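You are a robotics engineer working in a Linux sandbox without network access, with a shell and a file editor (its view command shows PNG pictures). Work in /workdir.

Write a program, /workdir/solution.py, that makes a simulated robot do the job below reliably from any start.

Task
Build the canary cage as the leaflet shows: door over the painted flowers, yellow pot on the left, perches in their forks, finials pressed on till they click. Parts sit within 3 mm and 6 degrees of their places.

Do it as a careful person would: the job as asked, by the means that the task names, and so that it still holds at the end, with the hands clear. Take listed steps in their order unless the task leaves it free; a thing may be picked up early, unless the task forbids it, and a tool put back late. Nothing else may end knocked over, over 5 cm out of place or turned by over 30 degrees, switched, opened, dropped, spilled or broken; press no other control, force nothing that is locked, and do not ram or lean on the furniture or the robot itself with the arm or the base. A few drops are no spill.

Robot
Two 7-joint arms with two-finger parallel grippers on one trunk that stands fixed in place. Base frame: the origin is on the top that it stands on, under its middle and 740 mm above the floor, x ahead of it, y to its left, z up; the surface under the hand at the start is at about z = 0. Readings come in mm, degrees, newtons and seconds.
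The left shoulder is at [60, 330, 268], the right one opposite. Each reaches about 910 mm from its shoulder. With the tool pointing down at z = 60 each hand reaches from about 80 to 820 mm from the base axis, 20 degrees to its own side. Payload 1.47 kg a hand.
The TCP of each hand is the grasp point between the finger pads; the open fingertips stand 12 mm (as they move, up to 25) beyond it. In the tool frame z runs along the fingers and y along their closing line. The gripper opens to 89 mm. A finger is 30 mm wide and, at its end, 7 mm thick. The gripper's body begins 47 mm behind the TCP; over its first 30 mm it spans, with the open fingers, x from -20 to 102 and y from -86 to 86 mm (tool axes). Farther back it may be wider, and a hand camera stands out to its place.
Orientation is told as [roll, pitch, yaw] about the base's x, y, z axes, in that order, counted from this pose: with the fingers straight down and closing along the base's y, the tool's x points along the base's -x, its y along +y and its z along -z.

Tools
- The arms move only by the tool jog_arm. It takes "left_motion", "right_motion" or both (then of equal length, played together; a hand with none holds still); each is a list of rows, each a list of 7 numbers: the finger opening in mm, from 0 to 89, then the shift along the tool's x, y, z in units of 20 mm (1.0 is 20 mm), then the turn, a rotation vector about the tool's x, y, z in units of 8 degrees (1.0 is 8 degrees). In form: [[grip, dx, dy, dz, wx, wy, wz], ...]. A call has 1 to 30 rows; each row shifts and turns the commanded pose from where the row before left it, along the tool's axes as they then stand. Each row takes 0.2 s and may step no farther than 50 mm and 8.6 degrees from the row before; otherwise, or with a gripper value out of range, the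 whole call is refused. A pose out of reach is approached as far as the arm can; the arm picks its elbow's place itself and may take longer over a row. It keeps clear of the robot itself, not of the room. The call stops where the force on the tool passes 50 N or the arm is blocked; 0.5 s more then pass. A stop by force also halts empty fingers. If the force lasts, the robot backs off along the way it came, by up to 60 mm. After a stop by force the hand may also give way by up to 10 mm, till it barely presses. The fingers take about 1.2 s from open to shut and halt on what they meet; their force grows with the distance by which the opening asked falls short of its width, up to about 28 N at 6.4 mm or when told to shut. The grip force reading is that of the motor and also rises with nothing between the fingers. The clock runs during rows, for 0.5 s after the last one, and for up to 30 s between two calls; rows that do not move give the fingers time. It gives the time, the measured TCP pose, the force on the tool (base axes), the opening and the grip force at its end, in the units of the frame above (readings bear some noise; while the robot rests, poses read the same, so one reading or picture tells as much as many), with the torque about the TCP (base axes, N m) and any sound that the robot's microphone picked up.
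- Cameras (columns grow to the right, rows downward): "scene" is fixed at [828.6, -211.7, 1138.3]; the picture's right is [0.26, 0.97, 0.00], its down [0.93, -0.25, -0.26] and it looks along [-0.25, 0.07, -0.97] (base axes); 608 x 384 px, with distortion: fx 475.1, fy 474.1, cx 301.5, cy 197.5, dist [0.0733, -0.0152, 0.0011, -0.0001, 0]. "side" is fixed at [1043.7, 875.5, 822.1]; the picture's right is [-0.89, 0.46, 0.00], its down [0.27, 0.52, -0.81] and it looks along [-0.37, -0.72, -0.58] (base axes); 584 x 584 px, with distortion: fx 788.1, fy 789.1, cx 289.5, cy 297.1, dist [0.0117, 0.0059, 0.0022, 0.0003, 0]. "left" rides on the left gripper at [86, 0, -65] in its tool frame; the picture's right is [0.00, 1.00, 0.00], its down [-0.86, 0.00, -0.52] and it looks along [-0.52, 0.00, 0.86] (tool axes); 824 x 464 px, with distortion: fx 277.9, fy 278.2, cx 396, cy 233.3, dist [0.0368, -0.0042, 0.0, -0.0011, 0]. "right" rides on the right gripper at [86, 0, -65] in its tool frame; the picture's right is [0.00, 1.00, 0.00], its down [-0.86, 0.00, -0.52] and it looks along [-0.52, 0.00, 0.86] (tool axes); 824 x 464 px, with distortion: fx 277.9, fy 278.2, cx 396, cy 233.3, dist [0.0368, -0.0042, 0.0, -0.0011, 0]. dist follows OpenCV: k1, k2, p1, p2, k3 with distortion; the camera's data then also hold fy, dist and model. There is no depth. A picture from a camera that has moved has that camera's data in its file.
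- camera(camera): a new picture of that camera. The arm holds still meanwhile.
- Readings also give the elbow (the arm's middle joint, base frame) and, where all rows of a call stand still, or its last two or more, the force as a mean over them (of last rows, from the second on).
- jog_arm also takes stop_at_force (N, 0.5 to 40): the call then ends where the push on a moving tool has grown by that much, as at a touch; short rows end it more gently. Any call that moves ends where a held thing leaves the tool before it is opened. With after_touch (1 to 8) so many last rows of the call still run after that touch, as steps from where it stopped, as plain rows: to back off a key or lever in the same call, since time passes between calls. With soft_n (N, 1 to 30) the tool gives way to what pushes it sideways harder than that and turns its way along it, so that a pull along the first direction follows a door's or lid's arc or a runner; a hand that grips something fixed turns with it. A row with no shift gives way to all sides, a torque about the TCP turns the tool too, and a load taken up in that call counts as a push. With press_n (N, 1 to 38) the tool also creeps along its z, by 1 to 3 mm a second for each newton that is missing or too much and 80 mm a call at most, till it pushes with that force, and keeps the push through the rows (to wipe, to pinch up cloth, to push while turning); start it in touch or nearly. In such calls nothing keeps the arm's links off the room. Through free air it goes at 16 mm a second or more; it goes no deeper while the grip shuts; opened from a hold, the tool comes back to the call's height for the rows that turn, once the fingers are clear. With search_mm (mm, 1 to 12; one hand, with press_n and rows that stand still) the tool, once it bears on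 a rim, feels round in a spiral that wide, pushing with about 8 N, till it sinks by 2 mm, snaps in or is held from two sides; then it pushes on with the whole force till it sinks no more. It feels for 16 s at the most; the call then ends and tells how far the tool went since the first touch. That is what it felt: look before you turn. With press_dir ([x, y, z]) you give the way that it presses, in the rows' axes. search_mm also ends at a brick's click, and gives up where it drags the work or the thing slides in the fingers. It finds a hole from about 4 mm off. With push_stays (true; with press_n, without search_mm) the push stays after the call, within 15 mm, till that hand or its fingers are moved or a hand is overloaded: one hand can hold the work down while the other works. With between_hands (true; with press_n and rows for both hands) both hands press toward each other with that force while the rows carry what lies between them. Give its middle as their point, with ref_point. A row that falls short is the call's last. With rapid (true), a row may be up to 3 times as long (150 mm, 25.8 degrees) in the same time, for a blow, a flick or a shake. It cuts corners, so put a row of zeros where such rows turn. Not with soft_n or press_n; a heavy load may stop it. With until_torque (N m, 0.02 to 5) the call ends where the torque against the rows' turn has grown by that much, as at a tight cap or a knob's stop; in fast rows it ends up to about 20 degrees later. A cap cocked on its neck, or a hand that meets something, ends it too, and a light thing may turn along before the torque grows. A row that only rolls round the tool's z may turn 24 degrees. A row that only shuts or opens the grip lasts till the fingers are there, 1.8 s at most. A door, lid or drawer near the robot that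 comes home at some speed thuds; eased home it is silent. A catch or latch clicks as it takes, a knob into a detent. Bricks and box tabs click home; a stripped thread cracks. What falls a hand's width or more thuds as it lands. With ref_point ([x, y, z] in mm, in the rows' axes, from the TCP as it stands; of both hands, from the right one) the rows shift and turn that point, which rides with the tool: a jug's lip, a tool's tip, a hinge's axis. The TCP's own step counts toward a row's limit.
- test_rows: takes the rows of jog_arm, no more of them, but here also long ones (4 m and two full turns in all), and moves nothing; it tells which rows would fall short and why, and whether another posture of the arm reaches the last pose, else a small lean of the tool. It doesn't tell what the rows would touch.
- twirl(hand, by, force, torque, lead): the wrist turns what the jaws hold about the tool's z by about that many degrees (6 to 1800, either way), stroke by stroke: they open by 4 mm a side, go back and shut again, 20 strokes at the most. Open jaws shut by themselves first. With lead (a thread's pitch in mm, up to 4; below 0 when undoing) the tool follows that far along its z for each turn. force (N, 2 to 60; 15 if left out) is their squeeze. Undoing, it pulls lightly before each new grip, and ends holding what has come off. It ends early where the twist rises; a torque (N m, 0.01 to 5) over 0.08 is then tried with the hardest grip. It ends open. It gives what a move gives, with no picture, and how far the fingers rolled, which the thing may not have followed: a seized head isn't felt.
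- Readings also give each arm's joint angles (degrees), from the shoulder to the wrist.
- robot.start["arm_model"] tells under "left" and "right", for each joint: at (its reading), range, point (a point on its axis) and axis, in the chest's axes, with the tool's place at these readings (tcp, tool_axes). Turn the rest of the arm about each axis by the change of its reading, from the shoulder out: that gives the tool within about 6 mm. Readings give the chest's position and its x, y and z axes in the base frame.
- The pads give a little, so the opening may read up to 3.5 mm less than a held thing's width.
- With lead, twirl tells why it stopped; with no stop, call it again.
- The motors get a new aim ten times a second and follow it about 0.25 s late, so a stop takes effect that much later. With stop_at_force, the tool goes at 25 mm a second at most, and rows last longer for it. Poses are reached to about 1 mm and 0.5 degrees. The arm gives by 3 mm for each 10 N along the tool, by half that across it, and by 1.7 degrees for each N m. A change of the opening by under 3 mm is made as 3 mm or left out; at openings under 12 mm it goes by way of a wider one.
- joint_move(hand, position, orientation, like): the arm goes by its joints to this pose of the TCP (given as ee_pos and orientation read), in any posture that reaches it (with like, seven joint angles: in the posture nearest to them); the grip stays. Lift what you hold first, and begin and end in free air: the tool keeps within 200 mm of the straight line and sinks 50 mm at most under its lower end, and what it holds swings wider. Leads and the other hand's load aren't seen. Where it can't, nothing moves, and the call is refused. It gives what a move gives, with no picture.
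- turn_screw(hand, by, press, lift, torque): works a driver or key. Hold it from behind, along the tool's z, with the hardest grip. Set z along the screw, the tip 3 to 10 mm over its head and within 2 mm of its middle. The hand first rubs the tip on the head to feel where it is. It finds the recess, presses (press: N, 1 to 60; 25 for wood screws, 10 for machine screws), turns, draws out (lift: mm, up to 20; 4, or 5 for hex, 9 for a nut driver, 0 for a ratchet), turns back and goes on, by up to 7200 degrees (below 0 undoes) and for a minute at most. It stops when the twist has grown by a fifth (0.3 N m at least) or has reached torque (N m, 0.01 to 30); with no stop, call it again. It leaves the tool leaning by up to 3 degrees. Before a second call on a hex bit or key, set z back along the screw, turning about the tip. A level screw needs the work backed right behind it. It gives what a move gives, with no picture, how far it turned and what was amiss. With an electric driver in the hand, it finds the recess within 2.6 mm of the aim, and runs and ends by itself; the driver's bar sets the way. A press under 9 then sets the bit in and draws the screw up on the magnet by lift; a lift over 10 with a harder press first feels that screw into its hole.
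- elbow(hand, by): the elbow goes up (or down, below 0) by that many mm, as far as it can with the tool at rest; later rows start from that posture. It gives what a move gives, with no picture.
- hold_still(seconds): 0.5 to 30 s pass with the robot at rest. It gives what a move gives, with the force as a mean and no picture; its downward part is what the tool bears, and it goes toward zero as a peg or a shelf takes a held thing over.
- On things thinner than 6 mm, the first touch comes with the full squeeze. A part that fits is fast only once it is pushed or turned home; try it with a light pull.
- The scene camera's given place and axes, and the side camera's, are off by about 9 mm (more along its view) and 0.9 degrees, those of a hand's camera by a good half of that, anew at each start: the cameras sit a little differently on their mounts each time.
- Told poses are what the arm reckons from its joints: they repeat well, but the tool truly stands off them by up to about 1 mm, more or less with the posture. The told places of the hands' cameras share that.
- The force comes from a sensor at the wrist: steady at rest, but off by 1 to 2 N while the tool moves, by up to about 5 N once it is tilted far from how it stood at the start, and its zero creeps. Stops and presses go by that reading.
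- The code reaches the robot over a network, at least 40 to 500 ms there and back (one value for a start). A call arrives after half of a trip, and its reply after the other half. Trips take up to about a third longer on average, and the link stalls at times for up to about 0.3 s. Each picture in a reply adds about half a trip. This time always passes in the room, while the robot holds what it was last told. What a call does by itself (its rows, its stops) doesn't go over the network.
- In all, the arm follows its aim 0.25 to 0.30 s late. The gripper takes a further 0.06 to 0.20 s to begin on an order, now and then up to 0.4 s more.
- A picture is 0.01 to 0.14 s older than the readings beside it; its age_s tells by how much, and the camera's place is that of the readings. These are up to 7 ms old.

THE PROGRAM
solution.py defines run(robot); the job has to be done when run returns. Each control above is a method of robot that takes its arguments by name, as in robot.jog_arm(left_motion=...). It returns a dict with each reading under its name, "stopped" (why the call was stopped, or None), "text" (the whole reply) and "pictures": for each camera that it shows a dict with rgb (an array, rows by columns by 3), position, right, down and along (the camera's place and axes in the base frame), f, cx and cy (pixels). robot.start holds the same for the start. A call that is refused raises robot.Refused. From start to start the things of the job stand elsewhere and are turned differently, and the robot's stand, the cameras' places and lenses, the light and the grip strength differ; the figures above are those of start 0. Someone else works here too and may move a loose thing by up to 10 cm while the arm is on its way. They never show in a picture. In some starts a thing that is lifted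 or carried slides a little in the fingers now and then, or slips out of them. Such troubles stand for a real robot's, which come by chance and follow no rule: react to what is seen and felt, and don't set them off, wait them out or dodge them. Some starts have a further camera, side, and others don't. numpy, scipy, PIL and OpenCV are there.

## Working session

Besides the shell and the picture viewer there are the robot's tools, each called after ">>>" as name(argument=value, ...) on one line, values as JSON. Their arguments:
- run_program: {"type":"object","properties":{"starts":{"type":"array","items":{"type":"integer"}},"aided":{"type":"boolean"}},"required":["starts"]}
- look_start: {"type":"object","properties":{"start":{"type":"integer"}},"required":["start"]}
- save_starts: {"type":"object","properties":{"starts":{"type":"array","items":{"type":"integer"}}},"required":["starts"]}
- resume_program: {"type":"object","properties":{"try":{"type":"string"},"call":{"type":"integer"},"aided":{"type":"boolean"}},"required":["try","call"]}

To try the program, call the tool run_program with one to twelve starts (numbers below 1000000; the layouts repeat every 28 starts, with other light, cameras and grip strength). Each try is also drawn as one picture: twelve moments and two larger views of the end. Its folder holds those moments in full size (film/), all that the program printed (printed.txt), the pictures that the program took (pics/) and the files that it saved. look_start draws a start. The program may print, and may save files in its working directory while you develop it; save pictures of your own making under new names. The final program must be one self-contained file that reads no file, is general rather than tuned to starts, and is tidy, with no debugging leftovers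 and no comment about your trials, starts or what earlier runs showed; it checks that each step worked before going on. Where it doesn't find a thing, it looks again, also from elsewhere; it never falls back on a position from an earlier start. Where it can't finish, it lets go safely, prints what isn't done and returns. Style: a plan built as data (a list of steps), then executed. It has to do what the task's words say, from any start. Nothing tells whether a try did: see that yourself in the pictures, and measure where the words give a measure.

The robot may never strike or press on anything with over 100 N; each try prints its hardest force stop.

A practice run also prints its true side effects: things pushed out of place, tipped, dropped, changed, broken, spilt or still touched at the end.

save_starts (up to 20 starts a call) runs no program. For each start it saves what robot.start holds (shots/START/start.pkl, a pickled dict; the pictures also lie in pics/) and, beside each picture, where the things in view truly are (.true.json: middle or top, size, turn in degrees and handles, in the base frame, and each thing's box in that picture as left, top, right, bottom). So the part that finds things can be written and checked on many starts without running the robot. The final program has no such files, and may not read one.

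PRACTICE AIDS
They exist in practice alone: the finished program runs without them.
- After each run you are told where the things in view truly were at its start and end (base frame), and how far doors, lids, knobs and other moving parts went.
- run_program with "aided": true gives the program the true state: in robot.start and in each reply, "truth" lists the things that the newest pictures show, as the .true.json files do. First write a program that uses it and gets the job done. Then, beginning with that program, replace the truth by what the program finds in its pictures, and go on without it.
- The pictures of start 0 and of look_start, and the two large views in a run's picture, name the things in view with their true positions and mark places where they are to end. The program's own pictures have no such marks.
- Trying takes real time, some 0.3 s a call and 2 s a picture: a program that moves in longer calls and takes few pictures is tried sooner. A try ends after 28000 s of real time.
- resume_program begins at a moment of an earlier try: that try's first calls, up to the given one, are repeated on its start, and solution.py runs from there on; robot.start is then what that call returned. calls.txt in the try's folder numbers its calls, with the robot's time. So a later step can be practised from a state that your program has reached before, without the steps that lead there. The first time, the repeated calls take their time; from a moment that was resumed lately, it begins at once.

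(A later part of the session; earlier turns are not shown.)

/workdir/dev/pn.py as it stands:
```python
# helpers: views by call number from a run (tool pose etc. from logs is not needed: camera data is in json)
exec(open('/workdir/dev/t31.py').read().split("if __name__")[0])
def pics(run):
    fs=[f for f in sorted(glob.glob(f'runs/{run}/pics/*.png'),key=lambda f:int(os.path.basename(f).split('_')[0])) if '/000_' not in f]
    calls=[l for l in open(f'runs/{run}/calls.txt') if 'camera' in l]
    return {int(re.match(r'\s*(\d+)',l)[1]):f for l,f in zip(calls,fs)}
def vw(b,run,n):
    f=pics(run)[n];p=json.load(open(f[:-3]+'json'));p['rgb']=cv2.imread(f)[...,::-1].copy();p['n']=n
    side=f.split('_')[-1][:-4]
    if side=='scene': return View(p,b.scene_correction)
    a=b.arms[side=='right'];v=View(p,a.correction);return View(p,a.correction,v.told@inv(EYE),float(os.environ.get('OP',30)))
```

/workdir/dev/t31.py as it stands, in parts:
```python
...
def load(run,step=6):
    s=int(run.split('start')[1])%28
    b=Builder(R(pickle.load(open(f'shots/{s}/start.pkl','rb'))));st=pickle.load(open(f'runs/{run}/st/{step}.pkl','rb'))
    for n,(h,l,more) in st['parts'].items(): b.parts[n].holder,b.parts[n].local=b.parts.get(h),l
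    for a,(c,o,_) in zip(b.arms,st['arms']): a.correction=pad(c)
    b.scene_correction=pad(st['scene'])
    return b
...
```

>>> run_program(starts=[114,116,121,124,130,133])

```text
start 114: the program ran to its end; ended at 1477 s after 879 calls; force stops 0; side effects: none; picture: runs/039_start114/film.png
truly, at the start (base frame, mm): cage base middle [528.0, -171.0, 17.0], turned -174.0 degrees; floor tray middle [653.0, -418.0, 23.0], turned 92.0 degrees; cage roof middle [474.0, -470.0, 65.0], turned 92.0 degrees; corner post middle [426.0, 250.0, 106.0], turned 95.0 degrees; corner post middle [481.0, 255.0, 106.0], turned 95.0 degrees; corner post middle [535.0, 259.0, 106.0], turned 95.0 degrees; corner post middle [590.0, 264.0, 106.0], turned 95.0 degrees; door panel middle [579.0, 105.0, 84.0], turned 95.0 degrees; back panel middle [536.0, 101.0, 84.0], turned -85.0 degrees; end panel middle [476.0, 131.0, 84.0], turned 95.0 degrees; end panel middle [428.0, 127.0, 84.0], turned 95.0 degrees; perch middle [636.0, 79.0, 28.0], turned 95.0 degrees; perch middle [679.0, 83.0, 28.0], turned 95.0 degrees; seed pot middle [631.0, 194.0, 29.0], turned 95.0 degrees; water pot middle [666.0, 279.0, 29.0], turned -13.0 degrees; finial middle [683.0, -540.0, 29.0], turned 92.0 degrees
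truly, at the end (base frame, mm): cage base middle [528.0, -171.0, 17.0], turned -174.0 degrees; floor tray middle [528.0, -171.0, 33.0], turned -174.0 degrees; cage roof middle [528.0, -171.0, 226.0], turned -174.0 degrees; corner post middle [625.0, -90.0, 102.0], turned -174.0 degrees; corner post middle [640.0, -229.0, 102.0], turned 96.0 degrees; corner post middle [431.0, -251.0, 102.0], turned 6.0 degrees; corner post middle [416.0, -112.0, 102.0], turned -83.0 degrees; door panel middle [522.0, -106.0, 104.0], turned -174.0 degrees; back panel middle [535.0, -233.0, 104.0], turned 6.0 degrees; end panel middle [424.0, -181.0, 104.0], turned 96.0 degrees; end panel middle [633.0, -160.0, 104.0], turned 96.0 degrees; perch middle [572.0, -164.0, 109.0], turned 96.0 degrees; perch middle [484.0, -175.0, 109.0], turned 96.0 degrees; seed pot middle [582.0, -165.0, 43.0], turned -59.0 degrees; water pot middle [475.0, -177.0, 43.0], turned 14.0 degrees; finial middle [625.0, -91.0, 197.0], turned 160.0 degrees
  10 s  arms out of the view
  10 s  base and kit found
  95 s  cameras calibrated
 102 s  front of the base found
 115 s  kit board surveyed
 151 s  mat surveyed
 151 s  loose finials made safe
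 151 s  base within reach
 268 s  tray fitted
 335 s  yellow pot fitted
 394 s  blue pot fitted
 443 s  post fitted
 488 s  post fitted
 529 s  post fitted
 585 s  post fitted
 661 s  back panel fitted
 729 s  end panel fitted
 799 s  end panel fitted
 866 s  door panel fitted
 908 s  perch fitted
 958 s  perch fitted
1023 s  roof fitted
1034 s  finials found
1077 s  setback: the finial 2 is not where it was
1156 s  finial put on
1167 s  finial pressed home
1240 s  finial put on
1252 s  finial pressed home
1324 s  finial put on
1337 s  finial pressed home
1461 s  finial put on
1473 s  finial pressed home
1477 s  hands clear
The cage is built.

start 116: the program ran to its end; ended at 1332 s after 814 calls; force stops 0; side effects: none; picture: runs/039_start116/film.png
truly, at the start (base frame, mm): cage base middle [590.0, -170.0, 17.0], turned 90.0 degrees; floor tray middle [676.0, -432.0, 23.0], turned 86.0 degrees; cage roof middle [493.0, -468.0, 65.0], turned 86.0 degrees; corner post middle [430.0, 253.0, 106.0], turned 90.0 degrees; corner post middle [485.0, 253.0, 106.0], turned 90.0 degrees; corner post middle [540.0, 253.0, 106.0], turned 90.0 degrees; corner post middle [595.0, 253.0, 106.0], turned 90.0 degrees; door panel middle [570.0, 95.0, 84.0], turned 90.0 degrees; back panel middle [527.0, 95.0, 84.0], turned -90.0 degrees; end panel middle [470.0, 130.0, 84.0], turned 90.0 degrees; end panel middle [422.0, 130.0, 84.0], turned 90.0 degrees; perch middle [625.0, 65.0, 28.0], turned 90.0 degrees; perch middle [668.0, 65.0, 28.0], turned 90.0 degrees; seed pot middle [630.0, 180.0, 29.0], turned 90.0 degrees; water pot middle [667.0, 254.0, 29.0], turned -9.0 degrees; finial middle [748.0, -552.0, 15.0], turned 22.0 degrees
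truly, at the end (base frame, mm): cage base middle [590.0, -170.0, 17.0], turned 90.0 degrees; floor tray middle [590.0, -170.0, 33.0], turned -90.0 degrees; cage roof middle [589.0, -170.0, 226.0], turned -90.0 degrees; corner post middle [660.0, -275.0, 102.0], turned 89.0 degrees; corner post middle [520.0, -275.0, 102.0], turned 0.0 degrees; corner post middle [520.0, -65.0, 102.0], turned -90.0 degrees; corner post middle [660.0, -65.0, 102.0], turned -180.0 degrees; door panel middle [655.0, -170.0, 104.0], turned 90.0 degrees; back panel middle [527.0, -170.0, 104.0], turned -90.0 degrees; end panel middle [590.0, -65.0, 104.0], turned 0.0 degrees; end panel middle [590.0, -275.0, 104.0], turned 0.0 degrees; perch middle [588.0, -214.0, 109.0], turned 0.0 degrees; perch middle [590.0, -124.0, 109.0], turned 0.0 degrees; seed pot middle [590.0, -225.0, 43.0], turned -171.0 degrees; water pot middle [590.0, -115.0, 43.0], turned -50.0 degrees; finial middle [660.0, -275.0, 197.0], turned -24.0 degrees
  10 s  arms out of the view
  10 s  base and kit found
  91 s  cameras calibrated
 100 s  front of the base found
 113 s  kit board surveyed
 210 s  mat surveyed
 210 s  loose finials made safe
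 210 s  base within reach
 313 s  tray fitted
 366 s  yellow pot fitted
 419 s  blue pot fitted
 469 s  post fitted
 514 s  post fitted
 557 s  post fitted
 601 s  post fitted
 670 s  back panel fitted
 739 s  end panel fitted
 800 s  end panel fitted
 866 s  door panel fitted
 908 s  perch fitted
 952 s  perch fitted
1011 s  roof fitted
1022 s  finials found
1098 s  finial put on
1110 s  finial pressed home
1177 s  finial put on
1194 s  finial pressed home
1250 s  finial put on
1263 s  finial pressed home
1316 s  finial put on
1329 s  finial pressed home
1332 s  hands clear
The cage is built.

start 121: the program ran to its end; ended at 1993 s after 958 calls; force stops 0; side effects: none; picture: runs/039_start121/film.png
truly, at the start (base frame, mm): cage base middle [574.0, -154.0, 17.0], turned 180.0 degrees; floor tray middle [679.0, -418.0, 23.0], turned 88.0 degrees; cage roof middle [497.0, -461.0, 65.0], turned 88.0 degrees; corner post middle [430.0, 253.0, 106.0], turned 90.0 degrees; corner post middle [485.0, 253.0, 106.0], turned 90.0 degrees; corner post middle [540.0, 253.0, 106.0], turned 90.0 degrees; corner post middle [595.0, 253.0, 106.0], turned 90.0 degrees; door panel middle [570.0, 95.0, 84.0], turned 90.0 degrees; back panel middle [527.0, 95.0, 84.0], turned -90.0 degrees; end panel middle [470.0, 130.0, 84.0], turned 90.0 degrees; end panel middle [422.0, 130.0, 84.0], turned 90.0 degrees; perch middle [625.0, 65.0, 28.0], turned 90.0 degrees; perch middle [668.0, 65.0, 28.0], turned 90.0 degrees; seed pot middle [669.0, 220.0, 29.0], turned -38.0 degrees; water pot middle [772.0, 262.0, 18.0], turned 80.0 degrees; finial middle [685.0, -554.0, 23.0], turned 169.0 degrees
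truly, at the end (base frame, mm): cage base middle [574.0, -154.0, 17.0], turned 180.0 degrees; floor tray middle [573.0, -154.0, 33.0], turned 180.0 degrees; cage roof middle [574.0, -154.0, 226.0], turned 180.0 degrees; corner post middle [679.0, -84.0, 102.0], turned 180.0 degrees; corner post middle [679.0, -224.0, 102.0], turned 90.0 degrees; corner post middle [469.0, -223.0, 102.0], turned 0.0 degrees; corner post middle [469.0, -83.0, 102.0], turned -90.0 degrees; door panel middle [575.0, -89.0, 104.0], turned 180.0 degrees; back panel middle [573.0, -217.0, 104.0], turned 0.0 degrees; end panel middle [469.0, -154.0, 104.0], turned 90.0 degrees; end panel middle [679.0, -154.0, 104.0], turned -90.0 degrees; perch middle [619.0, -153.0, 109.0], turned 89.0 degrees; perch middle [529.0, -155.0, 109.0], turned 89.0 degrees; seed pot middle [628.0, -153.0, 43.0], turned 139.0 degrees; water pot middle [519.0, -153.0, 43.0], turned -177.0 degrees; finial middle [678.0, -224.0, 197.0], turned -61.0 degrees
  12 s  arms out of the view
  12 s  base and kit found
 125 s  cameras calibrated
 132 s  front of the base found
 198 s  kit board surveyed
 220 s  mat surveyed
 220 s  loose finials made safe
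 220 s  base within reach
 305 s  tray fitted
 346 s  setback: the yellow pot is not where it was
 456 s  yellow pot fitted
 666 s  blue pot fitted
 737 s  post fitted
 800 s  post fitted
 861 s  post fitted
 923 s  post fitted
1009 s  back panel fitted
1095 s  end panel fitted
1192 s  end panel fitted
1273 s  door panel fitted
1330 s  perch fitted
1395 s  perch fitted
1476 s  roof fitted
1490 s  finials found
1583 s  finial put on
1597 s  finial pressed home
1684 s  finial put on
1701 s  finial pressed home
1789 s  finial put on
1806 s  finial pressed home
1964 s  finial put on
1985 s  finial pressed home
1992 s  hands clear
The cage is built.

start 124: the program ran to its end; ended at 2025 s after 1211 calls; force stops 1, the hardest at 50 N; side effects: none; picture: runs/039_start124/film.png
truly, at the start (base frame, mm): cage base middle [585.0, -175.0, 17.0], turned -18.0 degrees; floor tray middle [660.0, -427.0, 23.0], turned 91.0 degrees; cage roof middle [481.0, -478.0, 65.0], turned 91.0 degrees; corner post middle [426.0, 256.0, 106.0], turned 94.0 degrees; corner post middle [480.0, 260.0, 106.0], turned 94.0 degrees; corner post middle [535.0, 264.0, 106.0], turned 94.0 degrees; corner post middle [590.0, 267.0, 106.0], turned 94.0 degrees; door panel middle [576.0, 108.0, 84.0], turned 94.0 degrees; back panel middle [533.0, 105.0, 84.0], turned -86.0 degrees; end panel middle [474.0, 136.0, 84.0], turned 94.0 degrees; end panel middle [426.0, 133.0, 84.0], turned 94.0 degrees; perch middle [633.0, 82.0, 28.0], turned 94.0 degrees; perch middle [676.0, 84.0, 28.0], turned 94.0 degrees; seed pot middle [630.0, 197.0, 29.0], turned 94.0 degrees; water pot middle [650.0, 257.0, 29.0], turned -55.0 degrees; finial middle [674.0, -543.0, 23.0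], turned 142.0 degrees
truly, at the end (base frame, mm): cage base middle [585.0, -175.0, 17.0], turned -18.0 degrees; floor tray middle [585.0, -174.0, 33.0], turned 162.0 degrees; cage roof middle [585.0, -174.0, 226.0], turned 162.0 degrees; corner post middle [464.0, -210.0, 102.0], turned -18.0 degrees; corner post middle [664.0, -273.0, 102.0], turned 72.0 degrees; corner post middle [506.0, -76.0, 102.0], turned -108.0 degrees; corner post middle [707.0, -140.0, 102.0], turned 162.0 degrees; door panel middle [565.0, -237.0, 104.0], turned -18.0 degrees; back panel middle [604.0, -114.0, 104.0], turned 162.0 degrees; end panel middle [685.0, -206.0, 104.0], turned 72.0 degrees; end panel middle [485.0, -142.0, 104.0], turned 73.0 degrees; perch middle [543.0, -161.0, 109.0], turned 72.0 degrees; perch middle [628.0, -187.0, 109.0], turned 72.0 degrees; seed pot middle [533.0, -158.0, 43.0], turned -104.0 degrees; water pot middle [638.0, -190.0, 43.0], turned -17.0 degrees; finial middle [664.0, -273.0, 197.0], turned -56.0 degrees
  10 s  arms out of the view
  10 s  base and kit found
  95 s  cameras calibrated
 101 s  front of the base found
 114 s  kit board surveyed
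 148 s  mat surveyed
 254 s  loose finials made safe
 254 s  base within reach
 317 s  tray fitted
 387 s  yellow pot fitted
 440 s  blue pot fitted
 494 s  post fitted
 543 s  post fitted
 591 s  post fitted
 642 s  post fitted
 758 s  back panel fitted
 822 s  end panel fitted
 896 s  end panel fitted
 970 s  door panel fitted
1014 s  perch fitted
1062 s  perch fitted
1124 s  roof fitted
1194 s  finials found
1311 s  finial put on
1330 s  finial pressed home
1402 s  finial put on
1419 s  finial pressed home
1626 s  finial put on
1637 s  finial pressed home
1685 s  setback: the finial 1 slipped out of the right hand
1848 s  setback: the finial 1 slipped out of the right hand
2004 s  finial put on
2021 s  finial pressed home
2025 s  hands clear
The cage is built.

start 130: the program ran to its end; ended at 1574 s after 883 calls; force stops 0; side effects: none; picture: runs/039_start130/film.png
truly, at the start (base frame, mm): cage base middle [544.0, -132.0, 17.0], turned 6.0 degrees; floor tray middle [687.0, -349.0, 23.0], turned 91.0 degrees; cage roof middle [478.0, -491.0, 65.0], turned -84.0 degrees; corner post middle [445.0, 264.0, 106.0], turned 88.0 degrees; corner post middle [500.0, 262.0, 106.0], turned 88.0 degrees; corner post middle [555.0, 261.0, 106.0], turned 88.0 degrees; corner post middle [610.0, 259.0, 106.0], turned 88.0 degrees; door panel middle [580.0, 102.0, 84.0], turned 88.0 degrees; back panel middle [537.0, 103.0, 84.0], turned -92.0 degrees; end panel middle [481.0, 140.0, 84.0], turned 88.0 degrees; end panel middle [433.0, 141.0, 84.0], turned 88.0 degrees; perch middle [634.0, 70.0, 28.0], turned 88.0 degrees; perch middle [677.0, 69.0, 28.0], turned 88.0 degrees; seed pot middle [667.0, 185.0, 29.0], turned -58.0 degrees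; water pot middle [694.0, 326.0, 18.0], turned -180.0 degrees; finial middle [715.0, -471.0, 29.0], turned 91.0 degrees
truly, at the end (base frame, mm): cage base middle [544.0, -132.0, 17.0], turned 6.0 degrees; floor tray middle [544.0, -131.0, 33.0], turned -174.0 degrees; cage roof middle [544.0, -131.0, 226.0], turned 6.0 degrees; corner post middle [655.0, -191.0, 102.0], turned 96.0 degrees; corner post middle [432.0, -72.0, 102.0], turned -84.0 degrees; corner post middle [642.0, -51.0, 102.0], turned -174.0 degrees; corner post middle [446.0, -211.0, 102.0], turned 6.0 degrees; door panel middle [550.0, -196.0, 104.0], turned 6.0 degrees; back panel middle [537.0, -68.0, 104.0], turned -174.0 degrees; end panel middle [649.0, -121.0, 104.0], turned 96.0 degrees; end panel middle [439.0, -141.0, 104.0], turned 96.0 degrees; perch middle [499.0, -134.0, 109.0], turned 96.0 degrees; perch middle [589.0, -127.0, 109.0], turned -84.0 degrees; seed pot middle [489.0, -137.0, 43.0], turned -17.0 degrees; water pot middle [599.0, -126.0, 43.0], turned 13.0 degrees; finial middle [446.0, -211.0, 197.0], turned 146.0 degrees
  11 s  arms out of the view
  11 s  base and kit found
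 101 s  cameras calibrated
 108 s  front of the base found
 175 s  kit board surveyed
 194 s  mat surveyed
 194 s  loose finials made safe
 194 s  base within reach
 268 s  tray fitted
 335 s  yellow pot fitted
 407 s  blue pot fitted
 461 s  post fitted
 514 s  post fitted
 567 s  post fitted
 613 s  post fitted
 686 s  back panel fitted
 762 s  end panel fitted
 831 s  end panel fitted
 902 s  door panel fitted
 949 s  perch fitted
1003 s  perch fitted
1071 s  roof fitted
1084 s  finials found
1162 s  finial put on
1175 s  finial pressed home
1241 s  finial put on
1260 s  finial pressed home
1396 s  finial put on
1418 s  finial pressed home
1557 s  finial put on
1570 s  finial pressed home
1574 s  hands clear
The cage is built.

start 133: the program ran to its end; ended at 2033 s after 975 calls; force stops 1, the hardest at 50 N; side effects: none; picture: runs/039_start133/film.png
truly, at the start (base frame, mm): cage base middle [661.0, -167.0, 17.0], turned -90.0 degrees; floor tray middle [664.0, -418.0, 23.0], turned 91.0 degrees; cage roof middle [480.0, -440.0, 65.0], turned -87.0 degrees; corner post middle [430.0, 253.0, 106.0], turned 90.0 degrees; corner post middle [485.0, 253.0, 106.0], turned 90.0 degrees; corner post middle [540.0, 253.0, 106.0], turned 90.0 degrees; corner post middle [595.0, 253.0, 106.0], turned 90.0 degrees; door panel middle [570.0, 95.0, 84.0], turned 90.0 degrees; back panel middle [527.0, 95.0, 84.0], turned -90.0 degrees; end panel middle [470.0, 130.0, 84.0], turned 90.0 degrees; end panel middle [422.0, 130.0, 84.0], turned 90.0 degrees; perch middle [625.0, 65.0, 28.0], turned 90.0 degrees; perch middle [668.0, 65.0, 28.0], turned 90.0 degrees; seed pot middle [630.0, 180.0, 29.0], turned 90.0 degrees; water pot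 middle [713.0, 195.0, 29.0], turned -1.0 degrees; finial middle [774.0, -516.0, 8.0], turned -114.0 degrees
truly, at the end (base frame, mm): cage base middle [622.0, -177.0, 17.0], turned -90.0 degrees; floor tray middle [622.0, -176.0, 33.0], turned -90.0 degrees; cage roof middle [622.0, -177.0, 226.0], turned 90.0 degrees; corner post middle [552.0, -282.0, 102.0], turned 0.0 degrees; corner post middle [692.0, -281.0, 102.0], turned 90.0 degrees; corner post middle [692.0, -71.0, 102.0], turned 180.0 degrees; corner post middle [552.0, -72.0, 102.0], turned -90.0 degrees; door panel middle [557.0, -177.0, 104.0], turned -90.0 degrees; back panel middle [685.0, -177.0, 104.0], turned 90.0 degrees; end panel middle [623.0, -282.0, 104.0], turned 0.0 degrees; end panel middle [622.0, -72.0, 104.0], turned 0.0 degrees; perch middle [622.0, -133.0, 109.0], turned 0.0 degrees; perch middle [622.0, -221.0, 109.0], turned 0.0 degrees; seed pot middle [623.0, -120.0, 43.0], turned -141.0 degrees; water pot middle [622.0, -230.0, 43.0], turned -5.0 degrees; finial middle [692.0, -71.0, 197.0], turned -1.0 degrees
  12 s  arms out of the view
  12 s  base and kit found
 111 s  cameras calibrated
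 120 s  front of the base found
 135 s  kit board surveyed
 306 s  mat surveyed
 306 s  loose finials made safe
 364 s  base within reach
 420 s  tray fitted
 486 s  yellow pot fitted
 549 s  blue pot fitted
 607 s  post fitted
 671 s  post fitted
 725 s  post fitted
 782 s  post fitted
 878 s  back panel fitted
 959 s  end panel fitted
1033 s  end panel fitted
1117 s  door panel fitted
1172 s  perch fitted
1228 s  perch fitted
1295 s  roof fitted
1381 s  finials found
1466 s  finial put on
1480 s  finial pressed home
1564 s  finial put on
1578 s  finial pressed home
1706 s  setback: the finial 3 is not where it was
1834 s  finial put on
1849 s  finial pressed home
2011 s  finial put on
2025 s  finial pressed home
2032 s  hands clear
The cage is built.
```

```bash
cd /workdir && ls runs/039_start124 && cmp solution.py runs/039_start124/solution.py && echo same; head -5 runs/039_start124/calls.txt; grep -n -i "stop" runs/039_start124/calls.txt runs/039_start133/calls.txt | head; ls runs/039_start124/film runs/039_start124/pics | head -40; cat dev/t59.py
```

```text
calls.txt
film
film.png
pics
printed.txt
solution.py
same
1 1.6 s jog_arm
2 5.0 s joint_move
3 6.5 s jog_arm
4 10.1 s joint_move
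5 10.2 s camera
runs/039_start124/film:
00_0s.png
01_42s.png
02_93s.png
03_194s.png
04_305s.png
05_477s.png
06_724s.png
07_893s.png
08_1099s.png
09_1358s.png
10_1682s.png
11_2025s.png

runs/039_start124/pics:
000_left.json
000_left.png
000_right.json
000_right.png
000_scene.json
000_scene.png
000_side.json
000_side.png
007_scene.json
007_scene.png
008_scene.json
008_scene.png
013_left.json
013_left.png
018_left.json
018_left.png
025_left.json
025_left.png
028_left.json
028_left.png
033_left.json
033_left.png
042_right.json
042_right.png
047_right.json
exec(open('/workdir/dev/pn.py').read())
run=sys.argv[1];ps=pics(run)
ims=[cv2.imread(ps[int(n)]) for n in sys.argv[4:]]
show(ims,int(sys.argv[2]),int(sys.argv[3]))
```

View /workdir/runs/039_start124/film.png

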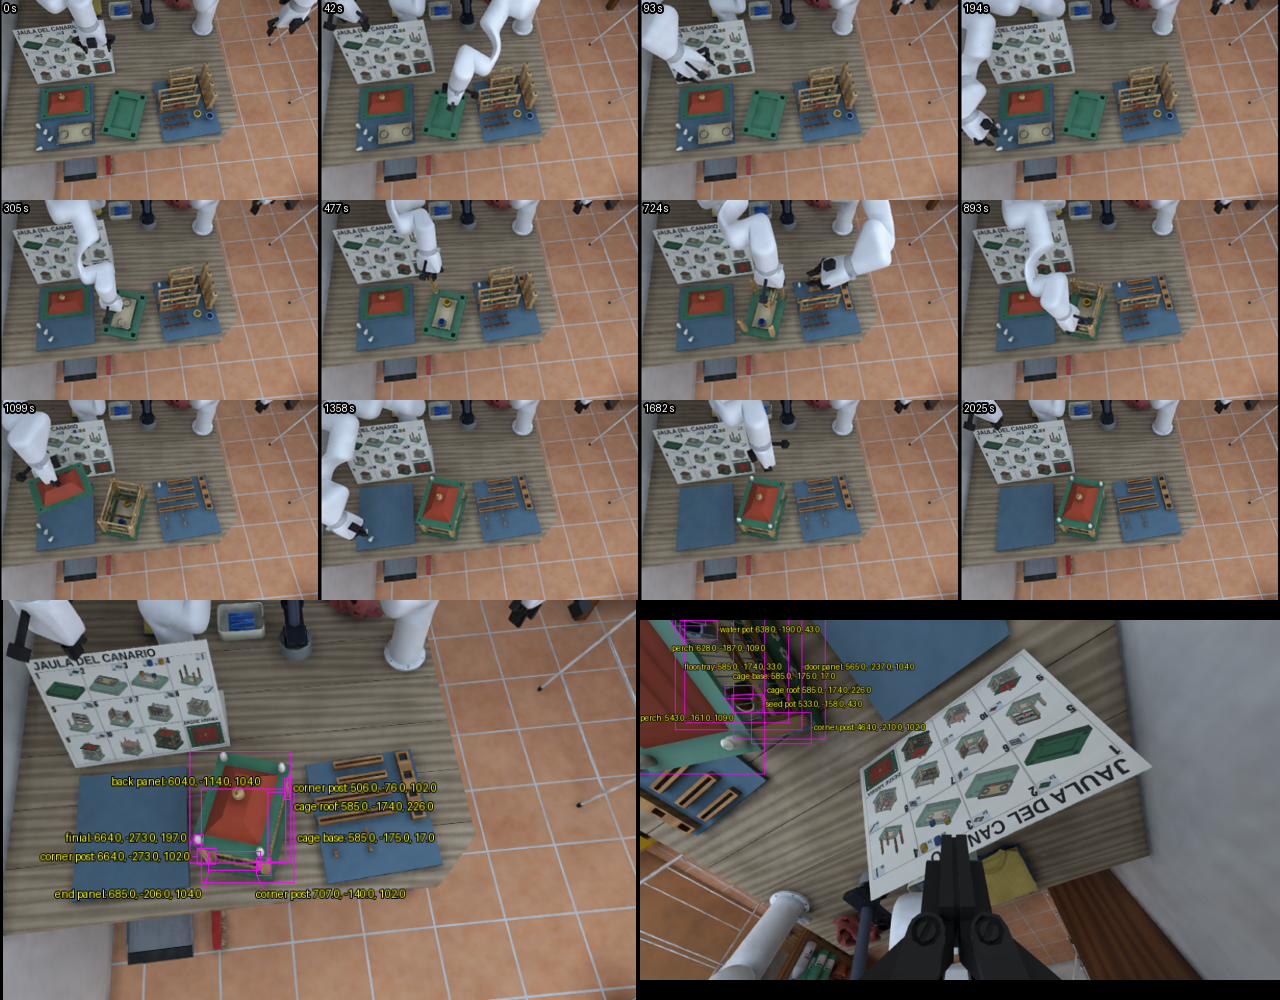

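```bash
cd /workdir && python - <<'E'
import cv2,glob,numpy as np,re
ims=[]
for s in (114,116,121,124,130,133):
    f=sorted(glob.glob(f'runs/039_start{s}/film/*.png'))[-1]
    im=cv2.imread(f);h,w=im.shape[:2]
    c=im[int(h*.3):int(h*.9),int(w*.08):int(w*.8)]
    c=cv2.resize(c,(640,int(640*c.shape[0]/c.shape[1])),interpolation=cv2.INTER_CUBIC)[:330]
    cv2.putText(c,str(s),(5,22),0,.8,(0,255,255),2);ims.append(c)
cv2.imwrite('v/a.png',np.vstack([np.hstack(ims[i:i+2]) for i in (0,2,4)]))
for s in (114,116,121,124,130,133):
    C=[l.split() for l in open(f'runs/039_start{s}/calls.txt')];T=[(int(c[0]),float(c[1]),c[3]) for c in C if c[0].isdigit()]
    P=[(int(l.split()[0]),l) for l in open(f'runs/039_start{s}/printed.txt') if l[:4].strip().isdigit()]
    for (t0,_),(t1,l) in zip(P,P[1:]):
        if 'pressed' in l or ('reach' in l and t1>t0):
            print(s,l.strip()[:30],' '.join('%s%.1f'%(b[2][:3].replace('jog','').replace('joi','J'),b[1]-a[1]) for a,b in zip(T,T[1:]) if t0+.5<b[1]<=t1+.5), [b[0] for b in T if t0+.5<b[1]<=t1+.5][0])
E
grep -h "press_n" runs/038_*/log.txt runs/034_*/log.txt | sed 's/.*F\[/F[/' | cut -c1-150 | sort -t: -k2 | awk 'NR%4==0' | head -30
```

```text
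114 1167 s  finial pressed home 2.7 J0.9 3.2 3.1 1.8 694
114 1252 s  finial pressed home 2.5 J0.9 3.3 3.0 1.9 740
114 1337 s  finial pressed home 2.7 J2.2 3.5 3.1 1.8 788
114 1473 s  finial pressed home 2.4 J1.4 3.3 3.0 1.9 873
116 1110 s  finial pressed home 2.5 J1.1 3.2 3.0 1.8 677
116 1194 s  finial pressed home 2.4 J2.1 J1.3 J2.0 J1.2 3.2 3.0 1.8 720
116 1263 s  finial pressed home 2.4 J1.4 3.5 3.1 1.8 766
116 1329 s  finial pressed home 2.4 J1.5 3.5 3.0 1.8 808
121 1597 s  finial pressed home 3.0 J1.4 3.6 3.4 2.2 772
121 1701 s  finial pressed home 3.2 J2.0 J2.0 3.6 3.4 2.2 815
121 1806 s  finial pressed home cam0.4 2.9 J1.7 J1.9 3.8 3.3 2.3 861
121 1985 s  finial pressed home cam0.5 3.0 J1.6 J2.5 J2.4 J1.6 3.7 3.4 2.3 947
124 1330 s  finial pressed home 2.5 J1.4 J2.3 J2.2 J1.2 J1.4 3.2 3.0 1.8 794
124 1419 s  finial pressed home 2.5 J1.4 J2.1 J1.9 J1.4 3.2 3.0 1.9 841
124 1637 s  finial pressed home 2.2 J1.0 3.2 3.0 1.8 975
124 2021 s  finial pressed home 2.4 J1.8 J1.9 J1.4 J1.5 3.2 3.0 2.0 1202
130 1175 s  finial pressed home cam0.2 2.6 J1.0 3.7 3.2 2.0 652
130 1260 s  finial pressed home 2.7 J1.3 J1.5 J2.1 J2.1 3.3 3.2 1.9 694
130 1418 s  finial pressed home 3.6 J1.6 J1.6 J1.6 J2.5 J1.5 3.4 3.1 2.7 783
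130 1570 s  finial pressed home 2.8 J1.6 3.6 3.1 2.0 877
133 364 s  base within reach 17.9 J1.7 hol1.4 cam0.3 1.4 2.9 2.0 hol1.3 cam0.4 2.4 1.2 3.8 2.4 1.9 J2.7 J1.8 cam0.6 J3.5 J1.7 hol1.3 cam0.3 J3.0 hol1.3 cam0.3 121
133 1480 s  finial pressed home 3.0 J1.8 3.5 3.3 2.1 713
133 1578 s  finial pressed home 2.8 J1.9 3.5 3.3 2.1 755
133 1849 s  finial pressed home 2.9 J1.7 J1.7 3.6 3.3 2.1 878
133 2025 s  finial pressed home 2.9 J1.5 3.5 3.4 2.1 967
F[ 0.  -0.3 25.7] j3=6 {'press_n': 24.0}  ['heard: snap']
F[ 0.1  0.3 25.1] j3=2 {'press_n': 24.0}  ['heard: snap']
F[ 0.1 -0.2 24.8] j3=1 {'press_n': 24.0}  ['heard: snap']
F[ 0.3  0.  24.7] j3=-1 {'press_n': 24.0}  ['heard: snap']
F[ 0.3  0.2 24.9] j3=1 {'press_n': 24.0}  ['heard: snap']
F[ 0.4 -0.5 25.5] j3=1 {'press_n': 24.0}  ['heard: snap']
F[ 0.6  0.3 24.7] j3=0 {'press_n': 24.0}  ['heard: snap']
F[ 0.7 -0.1 25.1] j3=-1 {'press_n': 24.0}  ['heard: snap']
F[ 0.9  0.7 24.5] j3=1 {'press_n': 24.0}  ['heard: snap']
F[ 1.4 -0.7 24.3] j3=-0 {'press_n': 24.0}  ['heard: snap']
F[-0.1  0.5 25.9] j3=0 {'press_n': 24.0}  ['heard: snap']
F[-0.2 -0.2 24. ] j3=-7 {'press_n': 24.0}  ['heard: snap']
F[-0.3  0.2 26. ] j3=-2 {'press_n': 24.0}  ['heard: snap']
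F[-0.5  0.  24.9] j3=2 {'press_n': 24.0}  ['heard: snap']
F[-0.5 -0.3 25.3] j3=1 {'press_n': 24.0}  ['heard: snap']
F[-1.3  0.4 25.4] j3=3 {'press_n': 24.0}  ['heard: snap']
F[ 0.2 -0.5  0.7] j3=-1 {'press_n': 6.0}  
F[ 0.9 -0.5  0.3] j3=2 {'press_n': 6.0}  
F[0.  0.1 5. ] j3=-1 {'press_n': 6.0}  
```

View /workdir/v/a.png

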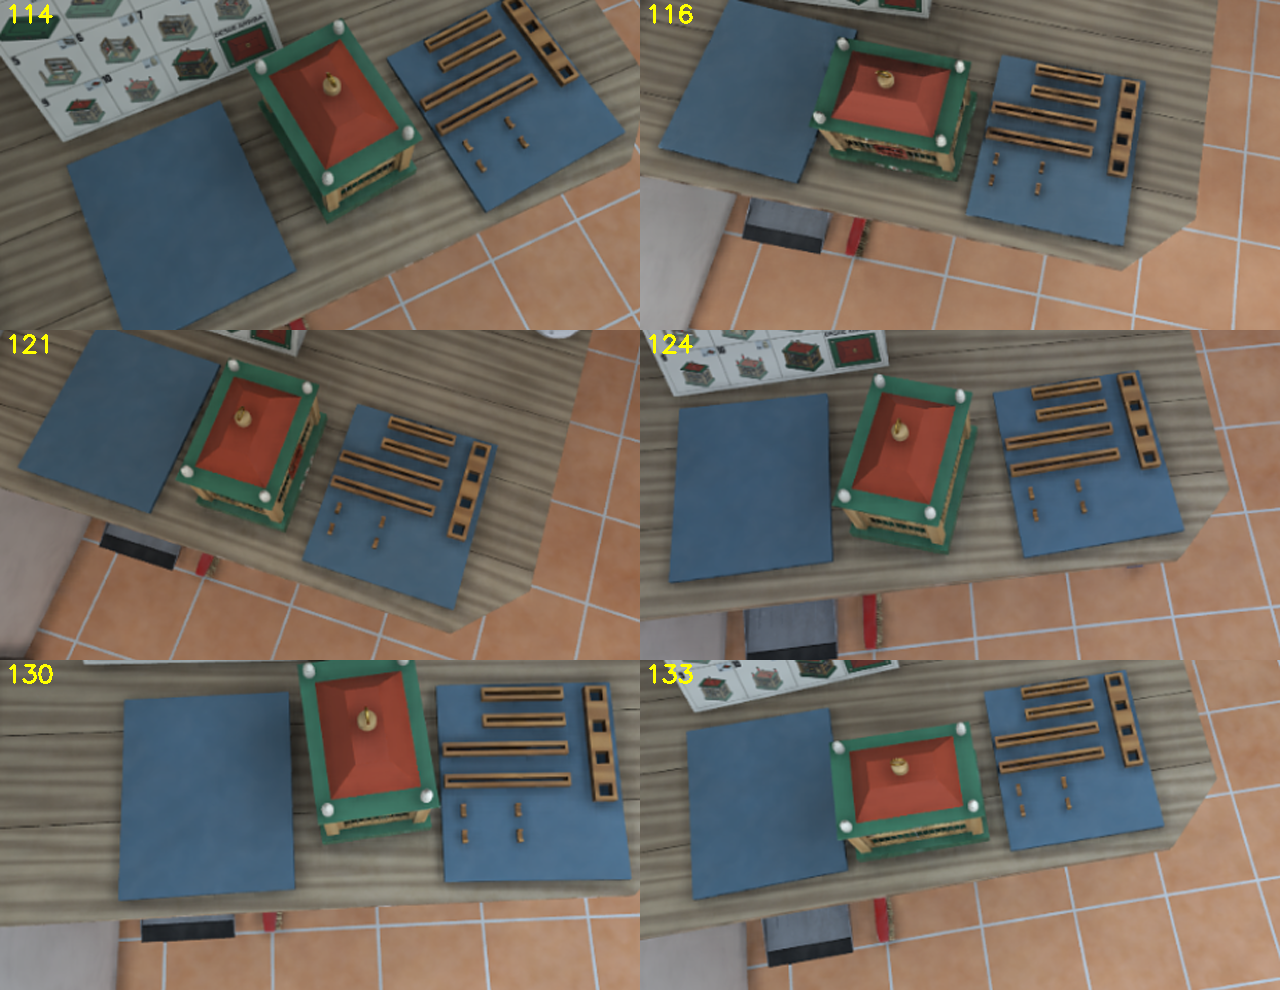

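```bash
cd /workdir && grep -H "stopped" runs/0[23]*/log.txt | sed 's/.*j3=[-0-9]* //' | sed 's/[0-9.]\+/N/g' | cut -c1-140 | sort | uniq -c | sort -rn | head -20; cat dev/pn.py; cat runs/039_start124/pics/013_left.json | head -c 600
```

```text
   1060 {'stop_at_force': N} stopped in row N (right hand): the force on the tool changed by as much as was asked; the commanded pose now lies on th
    234 {'stop_at_force': N} stopped in row N (left hand): the force on the tool changed by as much as was asked; the commanded pose now lies on the
     12  stopped in row N (right hand): the held thing left the tool; the commanded pose is now the measured one 
      7 runs/N_startN/logNtxt: !! Trouble the right arm was stopped: stopped (right hand): the arm was blocked (hand on something outside); the comm
      7  stopped (right hand): the arm was blocked (hand on something outside); the commanded pose is now the measured one 
      3 runs/N_startN/logNtxt: !! Trouble the right arm was stopped: stopped (right hand): the arm was blocked; the commanded pose is now the measur
      3  stopped (right hand): the arm was blocked; the commanded pose is now the measured one 
      2  stopped in row N (left hand): the held thing left the tool; the commanded pose is now the measured one 
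      2  stopped (right hand): the held thing left the tool; the commanded pose is now the measured one ['heard: thud']
      1 {'press_n': N} stopped in row N (right hand): the arm was blocked; the commanded pose is now the measured one ['heard: snap']
      1 runs/N_startN/logNtxt:STOP the right arm was stopped: stopped in row N (right hand): the arm was blocked (upper arm on something outside); t
      1 runs/N_startN/logNtxt: !! Trouble the right arm was stopped: stopped in row N (right hand): the force on the tool passed its limit at N N (t
      1 runs/N_startN/logNtxt: !! Trouble the right arm was stopped: stopped in row N (right hand): the arm was blocked (upper arm on something outs
      1 runs/N_startN/logNtxt: !! Trouble the right arm was stopped: stopped (right hand): the force on the tool passed its limit at N N (the readin
      1  stopped in row N (right hand): the held thing left the tool; the commanded pose is now the measured one ['heard: thud']
      1  stopped in row N (right hand): the force on the tool passed its limit at N N (the readings are from after the stop); the commanded pose is 
      1  stopped in row N (right hand): the arm was blocked (upper arm on something outside); the commanded pose is now the measured one 
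      1  stopped in row N (left hand): the held thing left the tool; the commanded pose is now the measured one ['heard: thud']
      1  stopped (right hand): the force on the tool passed its limit at N N (the readings are from after the stop); the commanded pose is now the m
# helpers: views by call number from a run (tool pose etc. from logs is not needed: camera data is in json)
exec(open('/workdir/dev/t31.py').read().split("if __name__")[0])
def pics(run):
    fs=[f for f in sorted(glob.glob(f'runs/{run}/pics/*.png'),key=lambda f:int(os.path.basename(f).split('_')[0])) if '/000_' not in f]
    calls=[l for l in open(f'runs/{run}/calls.txt') if 'camera' in l]
    return {int(re.match(r'\s*(\d+)',l)[1]):f for l,f in zip(calls,fs)}
def vw(b,run,n):
    f=pics(run)[n];p=json.load(open(f[:-3]+'json'));p['rgb']=cv2.imread(f)[...,::-1].copy();p['n']=n
    side=f.split('_')[-1][:-4]
    if side=='scene': return View(p,b.scene_correction)
    a=b.arms[side=='right'];v=View(p,a.correction);return View(p,a.correction,v.told@inv(EYE),float(os.environ.get('OP',30)))
{"position": [579.5, -187.0, 294.2], "right": [-0.6424, -0.7664, 0.0005], "down": [-0.7524, 0.6307, 0.1901], "along": [-0.146, 0.1217, -0.9817], "f": 277.9, "cx": 396.0, "cy": 233.3, "fy": 278.2, "dist": [0.0368, -0.0042, 0.0, -0.0011, 0], "model": "radial", "age_s": 0.094}
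```

```bash
cd /workdir && cat > dev/seq.py <<'E'
# python dev/seq.py RUN t0 t1 : call sequence of a final-build run with the hand's pose at each picture
import sys,glob,json,numpy as np
run,t0,t1=sys.argv[1],float(sys.argv[2]),float(sys.argv[3])
T=[(int(c[0]),float(c[1]),c[3]) for c in (l.split() for l in open(f'/workdir/runs/{run}/calls.txt')) if c and c[0].isdigit()]
pics=[f for f in sorted(glob.glob(f'/workdir/runs/{run}/pics/*.json'),key=lambda f:int(f.split('/')[-1].split('_')[0])) if not f.split('/')[-1].startswith('000') and 'true' not in f]
cams=[t[0] for t in T if t[2]=='camera'];P=dict(zip(cams,pics))
ev=[(int(l.split()[0]),l.strip()) for l in open(f'/workdir/runs/{run}/printed.txt') if l[:4].strip().isdigit()]
line=''
for a,b in zip(T,T[1:]):
    if not t0<=b[1]<=t1: continue
    while ev and ev[0][0]<a[1]+.51:
        e=ev.pop(0)
        if e[0]>=t0: print(line,'\n**',e[1]);line=''
    if b[2]=='camera':
        j=json.load(open(P[b[0]]));j=j.get('camera',j) if isinstance(j.get('camera'),dict) else j
        r,d,al,p=[np.array(j[k]) for k in('right','down','along','position')]
        x=-.856*d-.517*al;z=-.517*d+.856*al;tcp=p-86*x+65*z
        print(line,'| #%d t%.0f %s'%(b[0],b[1],P[b[0]].split('_')[-1][0]),'' if 'scene' in P[b[0]] else (tcp.round().astype(int).tolist(),z.round(2).tolist()));line=''
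    elif b[2]!='hold_still': line+=' %s%.1f'%({'jog_arm':'','joint_move':'J'}[b[2]],b[1]-a[1])
E
python dev/seq.py 039_start133 1290 2040
```

```text
 2.9 1.9 
** 1295 s  roof fitted
 | #648 t1296 r ([622, -174, 309], [0.0, -0.0, -1.0])
 J2.5 J1.5 J1.5 J1.4 | #654 t1304 r ([629, -537, 226], [0.17, 0.3, -0.94])
 J2.0 | #657 t1308 r ([612, -425, 216], [0.13, -0.22, -0.97])
 J33.2 | #660 t1343 r ([727, -516, 308], [0.34, 0.0, -0.94])
 J2.4 J2.1 | #664 t1349 r ([715, -415, 285], [0.13, -0.22, -0.97])
 J3.0 J2.7 J2.9 | #669 t1359 r ([663, -556, 286], [0.24, 0.09, -0.97])
 J13.4 J2.3 | #673 t1376 r ([724, -498, 144], [0.32, -0.12, -0.94])
 J2.8 
** 1381 s  finials found
 | #676 t1381 r ([726, -505, 145], [0.34, -0.06, -0.94])
 J26.3 | #679 t1409 r ([665, -514, 107], [0.17, -0.3, -0.94])
 J2.3 | #682 t1413 r ([660, -554, 117], [0.38, 0.18, -0.91])
 4.6 J2.1 J2.1 J2.3 | #688 t1426 r ([655, -523, 71], [0.6, -0.62, -0.51])
 1.4 2.9 1.9 | #693 t1434 r ([688, -555, 43], [0.6, -0.62, -0.51])
 2.8 2.2 1.4 J2.4 J2.3 J2.2 J2.1 2.1 | #703 t1453 r ([536, -57, 228], [0.36, -0.36, -0.86])
 2.1 1.5 2.9 | #708 t1461 r ([536, -56, 206], [0.36, -0.35, -0.87])
 2.2 1.9 
** 1466 s  finial put on
 | #712 t1466 r ([517, -37, 254], [0.36, -0.35, -0.87])
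 3.0 J1.8 3.5 3.3 2.1 
** 1480 s  finial pressed home
 J19.3 J2.5 J2.5 | #722 t1506 r ([564, -574, 107], [0.26, 0.22, -0.94])
 J3.0 | #725 t1511 r ([604, -540, 123], [-0.13, -0.22, -0.97])
 J4.4 J2.9 J2.0 2.3 | #731 t1524 r ([553, -548, 71], [0.86, 0.12, -0.5])
 1.4 2.9 1.8 | #736 t1532 r ([599, -541, 43], [0.85, 0.12, -0.51])
 2.4 2.1 1.4 J2.9 J2.7 J2.7 2.1 | #745 t1550 r ([536, -295, 229], [0.35, 0.35, -0.87])
 2.0 1.5 2.9 | #750 t1558 r ([538, -296, 208], [0.32, 0.33, -0.89])
 2.4 1.9 
** 1564 s  finial put on
 | #754 t1564 r ([520, -314, 257], [0.32, 0.33, -0.89])
 2.8 J1.9 3.5 3.3 2.1 
** 1578 s  finial pressed home
 J16.7 | #762 t1596 r ([590, -604, 93], [-0.06, -0.33, -0.94])
 J2.9 | #765 t1601 r ([579, -656, 108], [0.26, 0.0, -0.97])
 15.9 J1.8 4.3 2.1 | #771 t1626 r ([571, -665, 83], [0.03, 0.03, -1.0])
 1.4 2.4 | #775 t1632 r ([572, -664, 51], [0.03, 0.03, -1.0])
 1.4 1.5 1.9 | #780 t1638 r ([573, -663, 29], [0.03, 0.03, -1.0])
 2.7 2.7 4.0 J2.7 J1.8 3.7 2.3 | #789 t1660 r ([431, 17, 75], [-0.0, 0.01, -1.0])
 1.5 2.0 2.2 1.9 2.0 J4.0 J2.5 J2.6 J1.8 J1.8 | #801 t1684 l ([405, 33, 120], [-0.0, 0.0, -1.0])
 J2.5 J2.3 | #805 t1690 l ([418, -2, 121], [-0.0, 0.0, -1.0])
 J4.3 J2.5 J2.4 J1.7 J1.6 1.3 
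** 1706 s  setback: the finial 3 is not where it was
 | #813 t1706 r ([375, 19, 82], [0.7, 0.01, -0.71])
 3.9 J2.4 J2.5 J1.6 J1.9 J2.6 | #821 t1722 l ([408, 37, 121], [0.0, 0.0, -1.0])
 J3.3 J2.4 | #825 t1730 l ([420, 0, 120], [-0.0, -0.0, -1.0])
 J7.4 | #828 t1739 l ([389, -7, 308], [0.26, 0.22, -0.94])
 J2.1 | #831 t1743 l ([444, 137, 286], [-0.05, -0.25, -0.97])
 J1.8 J1.6 | #835 t1748 l ([534, 62, 286], [-0.24, -0.09, -0.97])
 J16.8 J1.7 | #839 t1768 l ([466, 22, 120], [-0.0, -0.0, -1.0])
 J2.0 J2.5 J2.5 J1.9 | #845 t1778 l ([498, 40, 121], [-0.0, -0.0, -1.0])
 J3.9 J2.0 J2.8 J1.8 J2.6 1.5 | #853 t1795 r ([438, 23, 82], [0.7, -0.06, -0.71])
 1.4 2.9 1.9 | #858 t1802 r ([473, 19, 42], [0.7, -0.04, -0.71])
 2.4 1.9 2.4 J1.8 J1.7 J1.8 J1.7 2.1 | #868 t1820 r ([676, -297, 232], [0.49, 0.5, -0.71])
 1.9 1.6 2.8 | #873 t1828 r ([677, -295, 211], [0.51, 0.52, -0.68])
 2.3 1.9 
** 1834 s  finial put on
 | #877 t1834 r ([649, -324, 248], [0.51, 0.52, -0.68])
 2.9 J1.7 J1.7 3.6 3.3 2.1 
** 1849 s  finial pressed home
 J2.6 J1.6 J2.6 J1.9 | #889 t1860 r ([721, -516, 144], [0.34, -0.0, -0.94])
 J3.5 | #892 t1865 r ([724, -511, 144], [0.34, -0.06, -0.94])
 J16.2 J2.7 J2.7 1.9 | #898 t1890 r ([723, -487, 57], [0.76, -0.42, -0.49])
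 1.5 2.3 | #902 t1895 r ([748, -500, 40], [0.76, -0.42, -0.5])
 1.4 1.6 1.9 | #907 t1902 r ([765, -509, 30], [0.76, -0.42, -0.5])
 2.2 2.1 1.4 J2.1 J2.0 J2.0 J1.9 J1.8 1.1 2.1 | #919 t1922 r ([439, 39, 69], [-0.07, -0.49, -0.87])
 1.6 2.1 2.1 3.3 1.9 J3.3 J2.4 J2.7 J2.6 J1.7 | #931 t1948 l ([420, 34, 128], [-0.0, 0.0, -1.0])
 J3.3 J2.3 | #935 t1955 l ([433, -3, 127], [-0.0, -0.0, -1.0])
 J5.5 J3.0 J2.2 J1.8 J1.7 1.8 | #943 t1973 r ([422, 26, 98], [0.22, -0.13, -0.97])
 1.5 3.0 1.9 | #948 t1981 r ([432, 18, 45], [0.21, -0.12, -0.97])
 2.2 2.0 2.7 J2.3 J2.5 1.1 2.1 | #957 t1998 r ([689, -73, 240], [0.13, 0.22, -0.97])
 2.0 1.6 2.9 | #962 t2006 r ([691, -73, 219], [0.13, 0.22, -0.97])
 2.1 1.9 
** 2011 s  finial put on
 | #966 t2011 r ([684, -85, 271], [0.13, 0.22, -0.97])
 2.9 J1.5 3.5 3.4 2.1 
** 2025 s  finial pressed home
```

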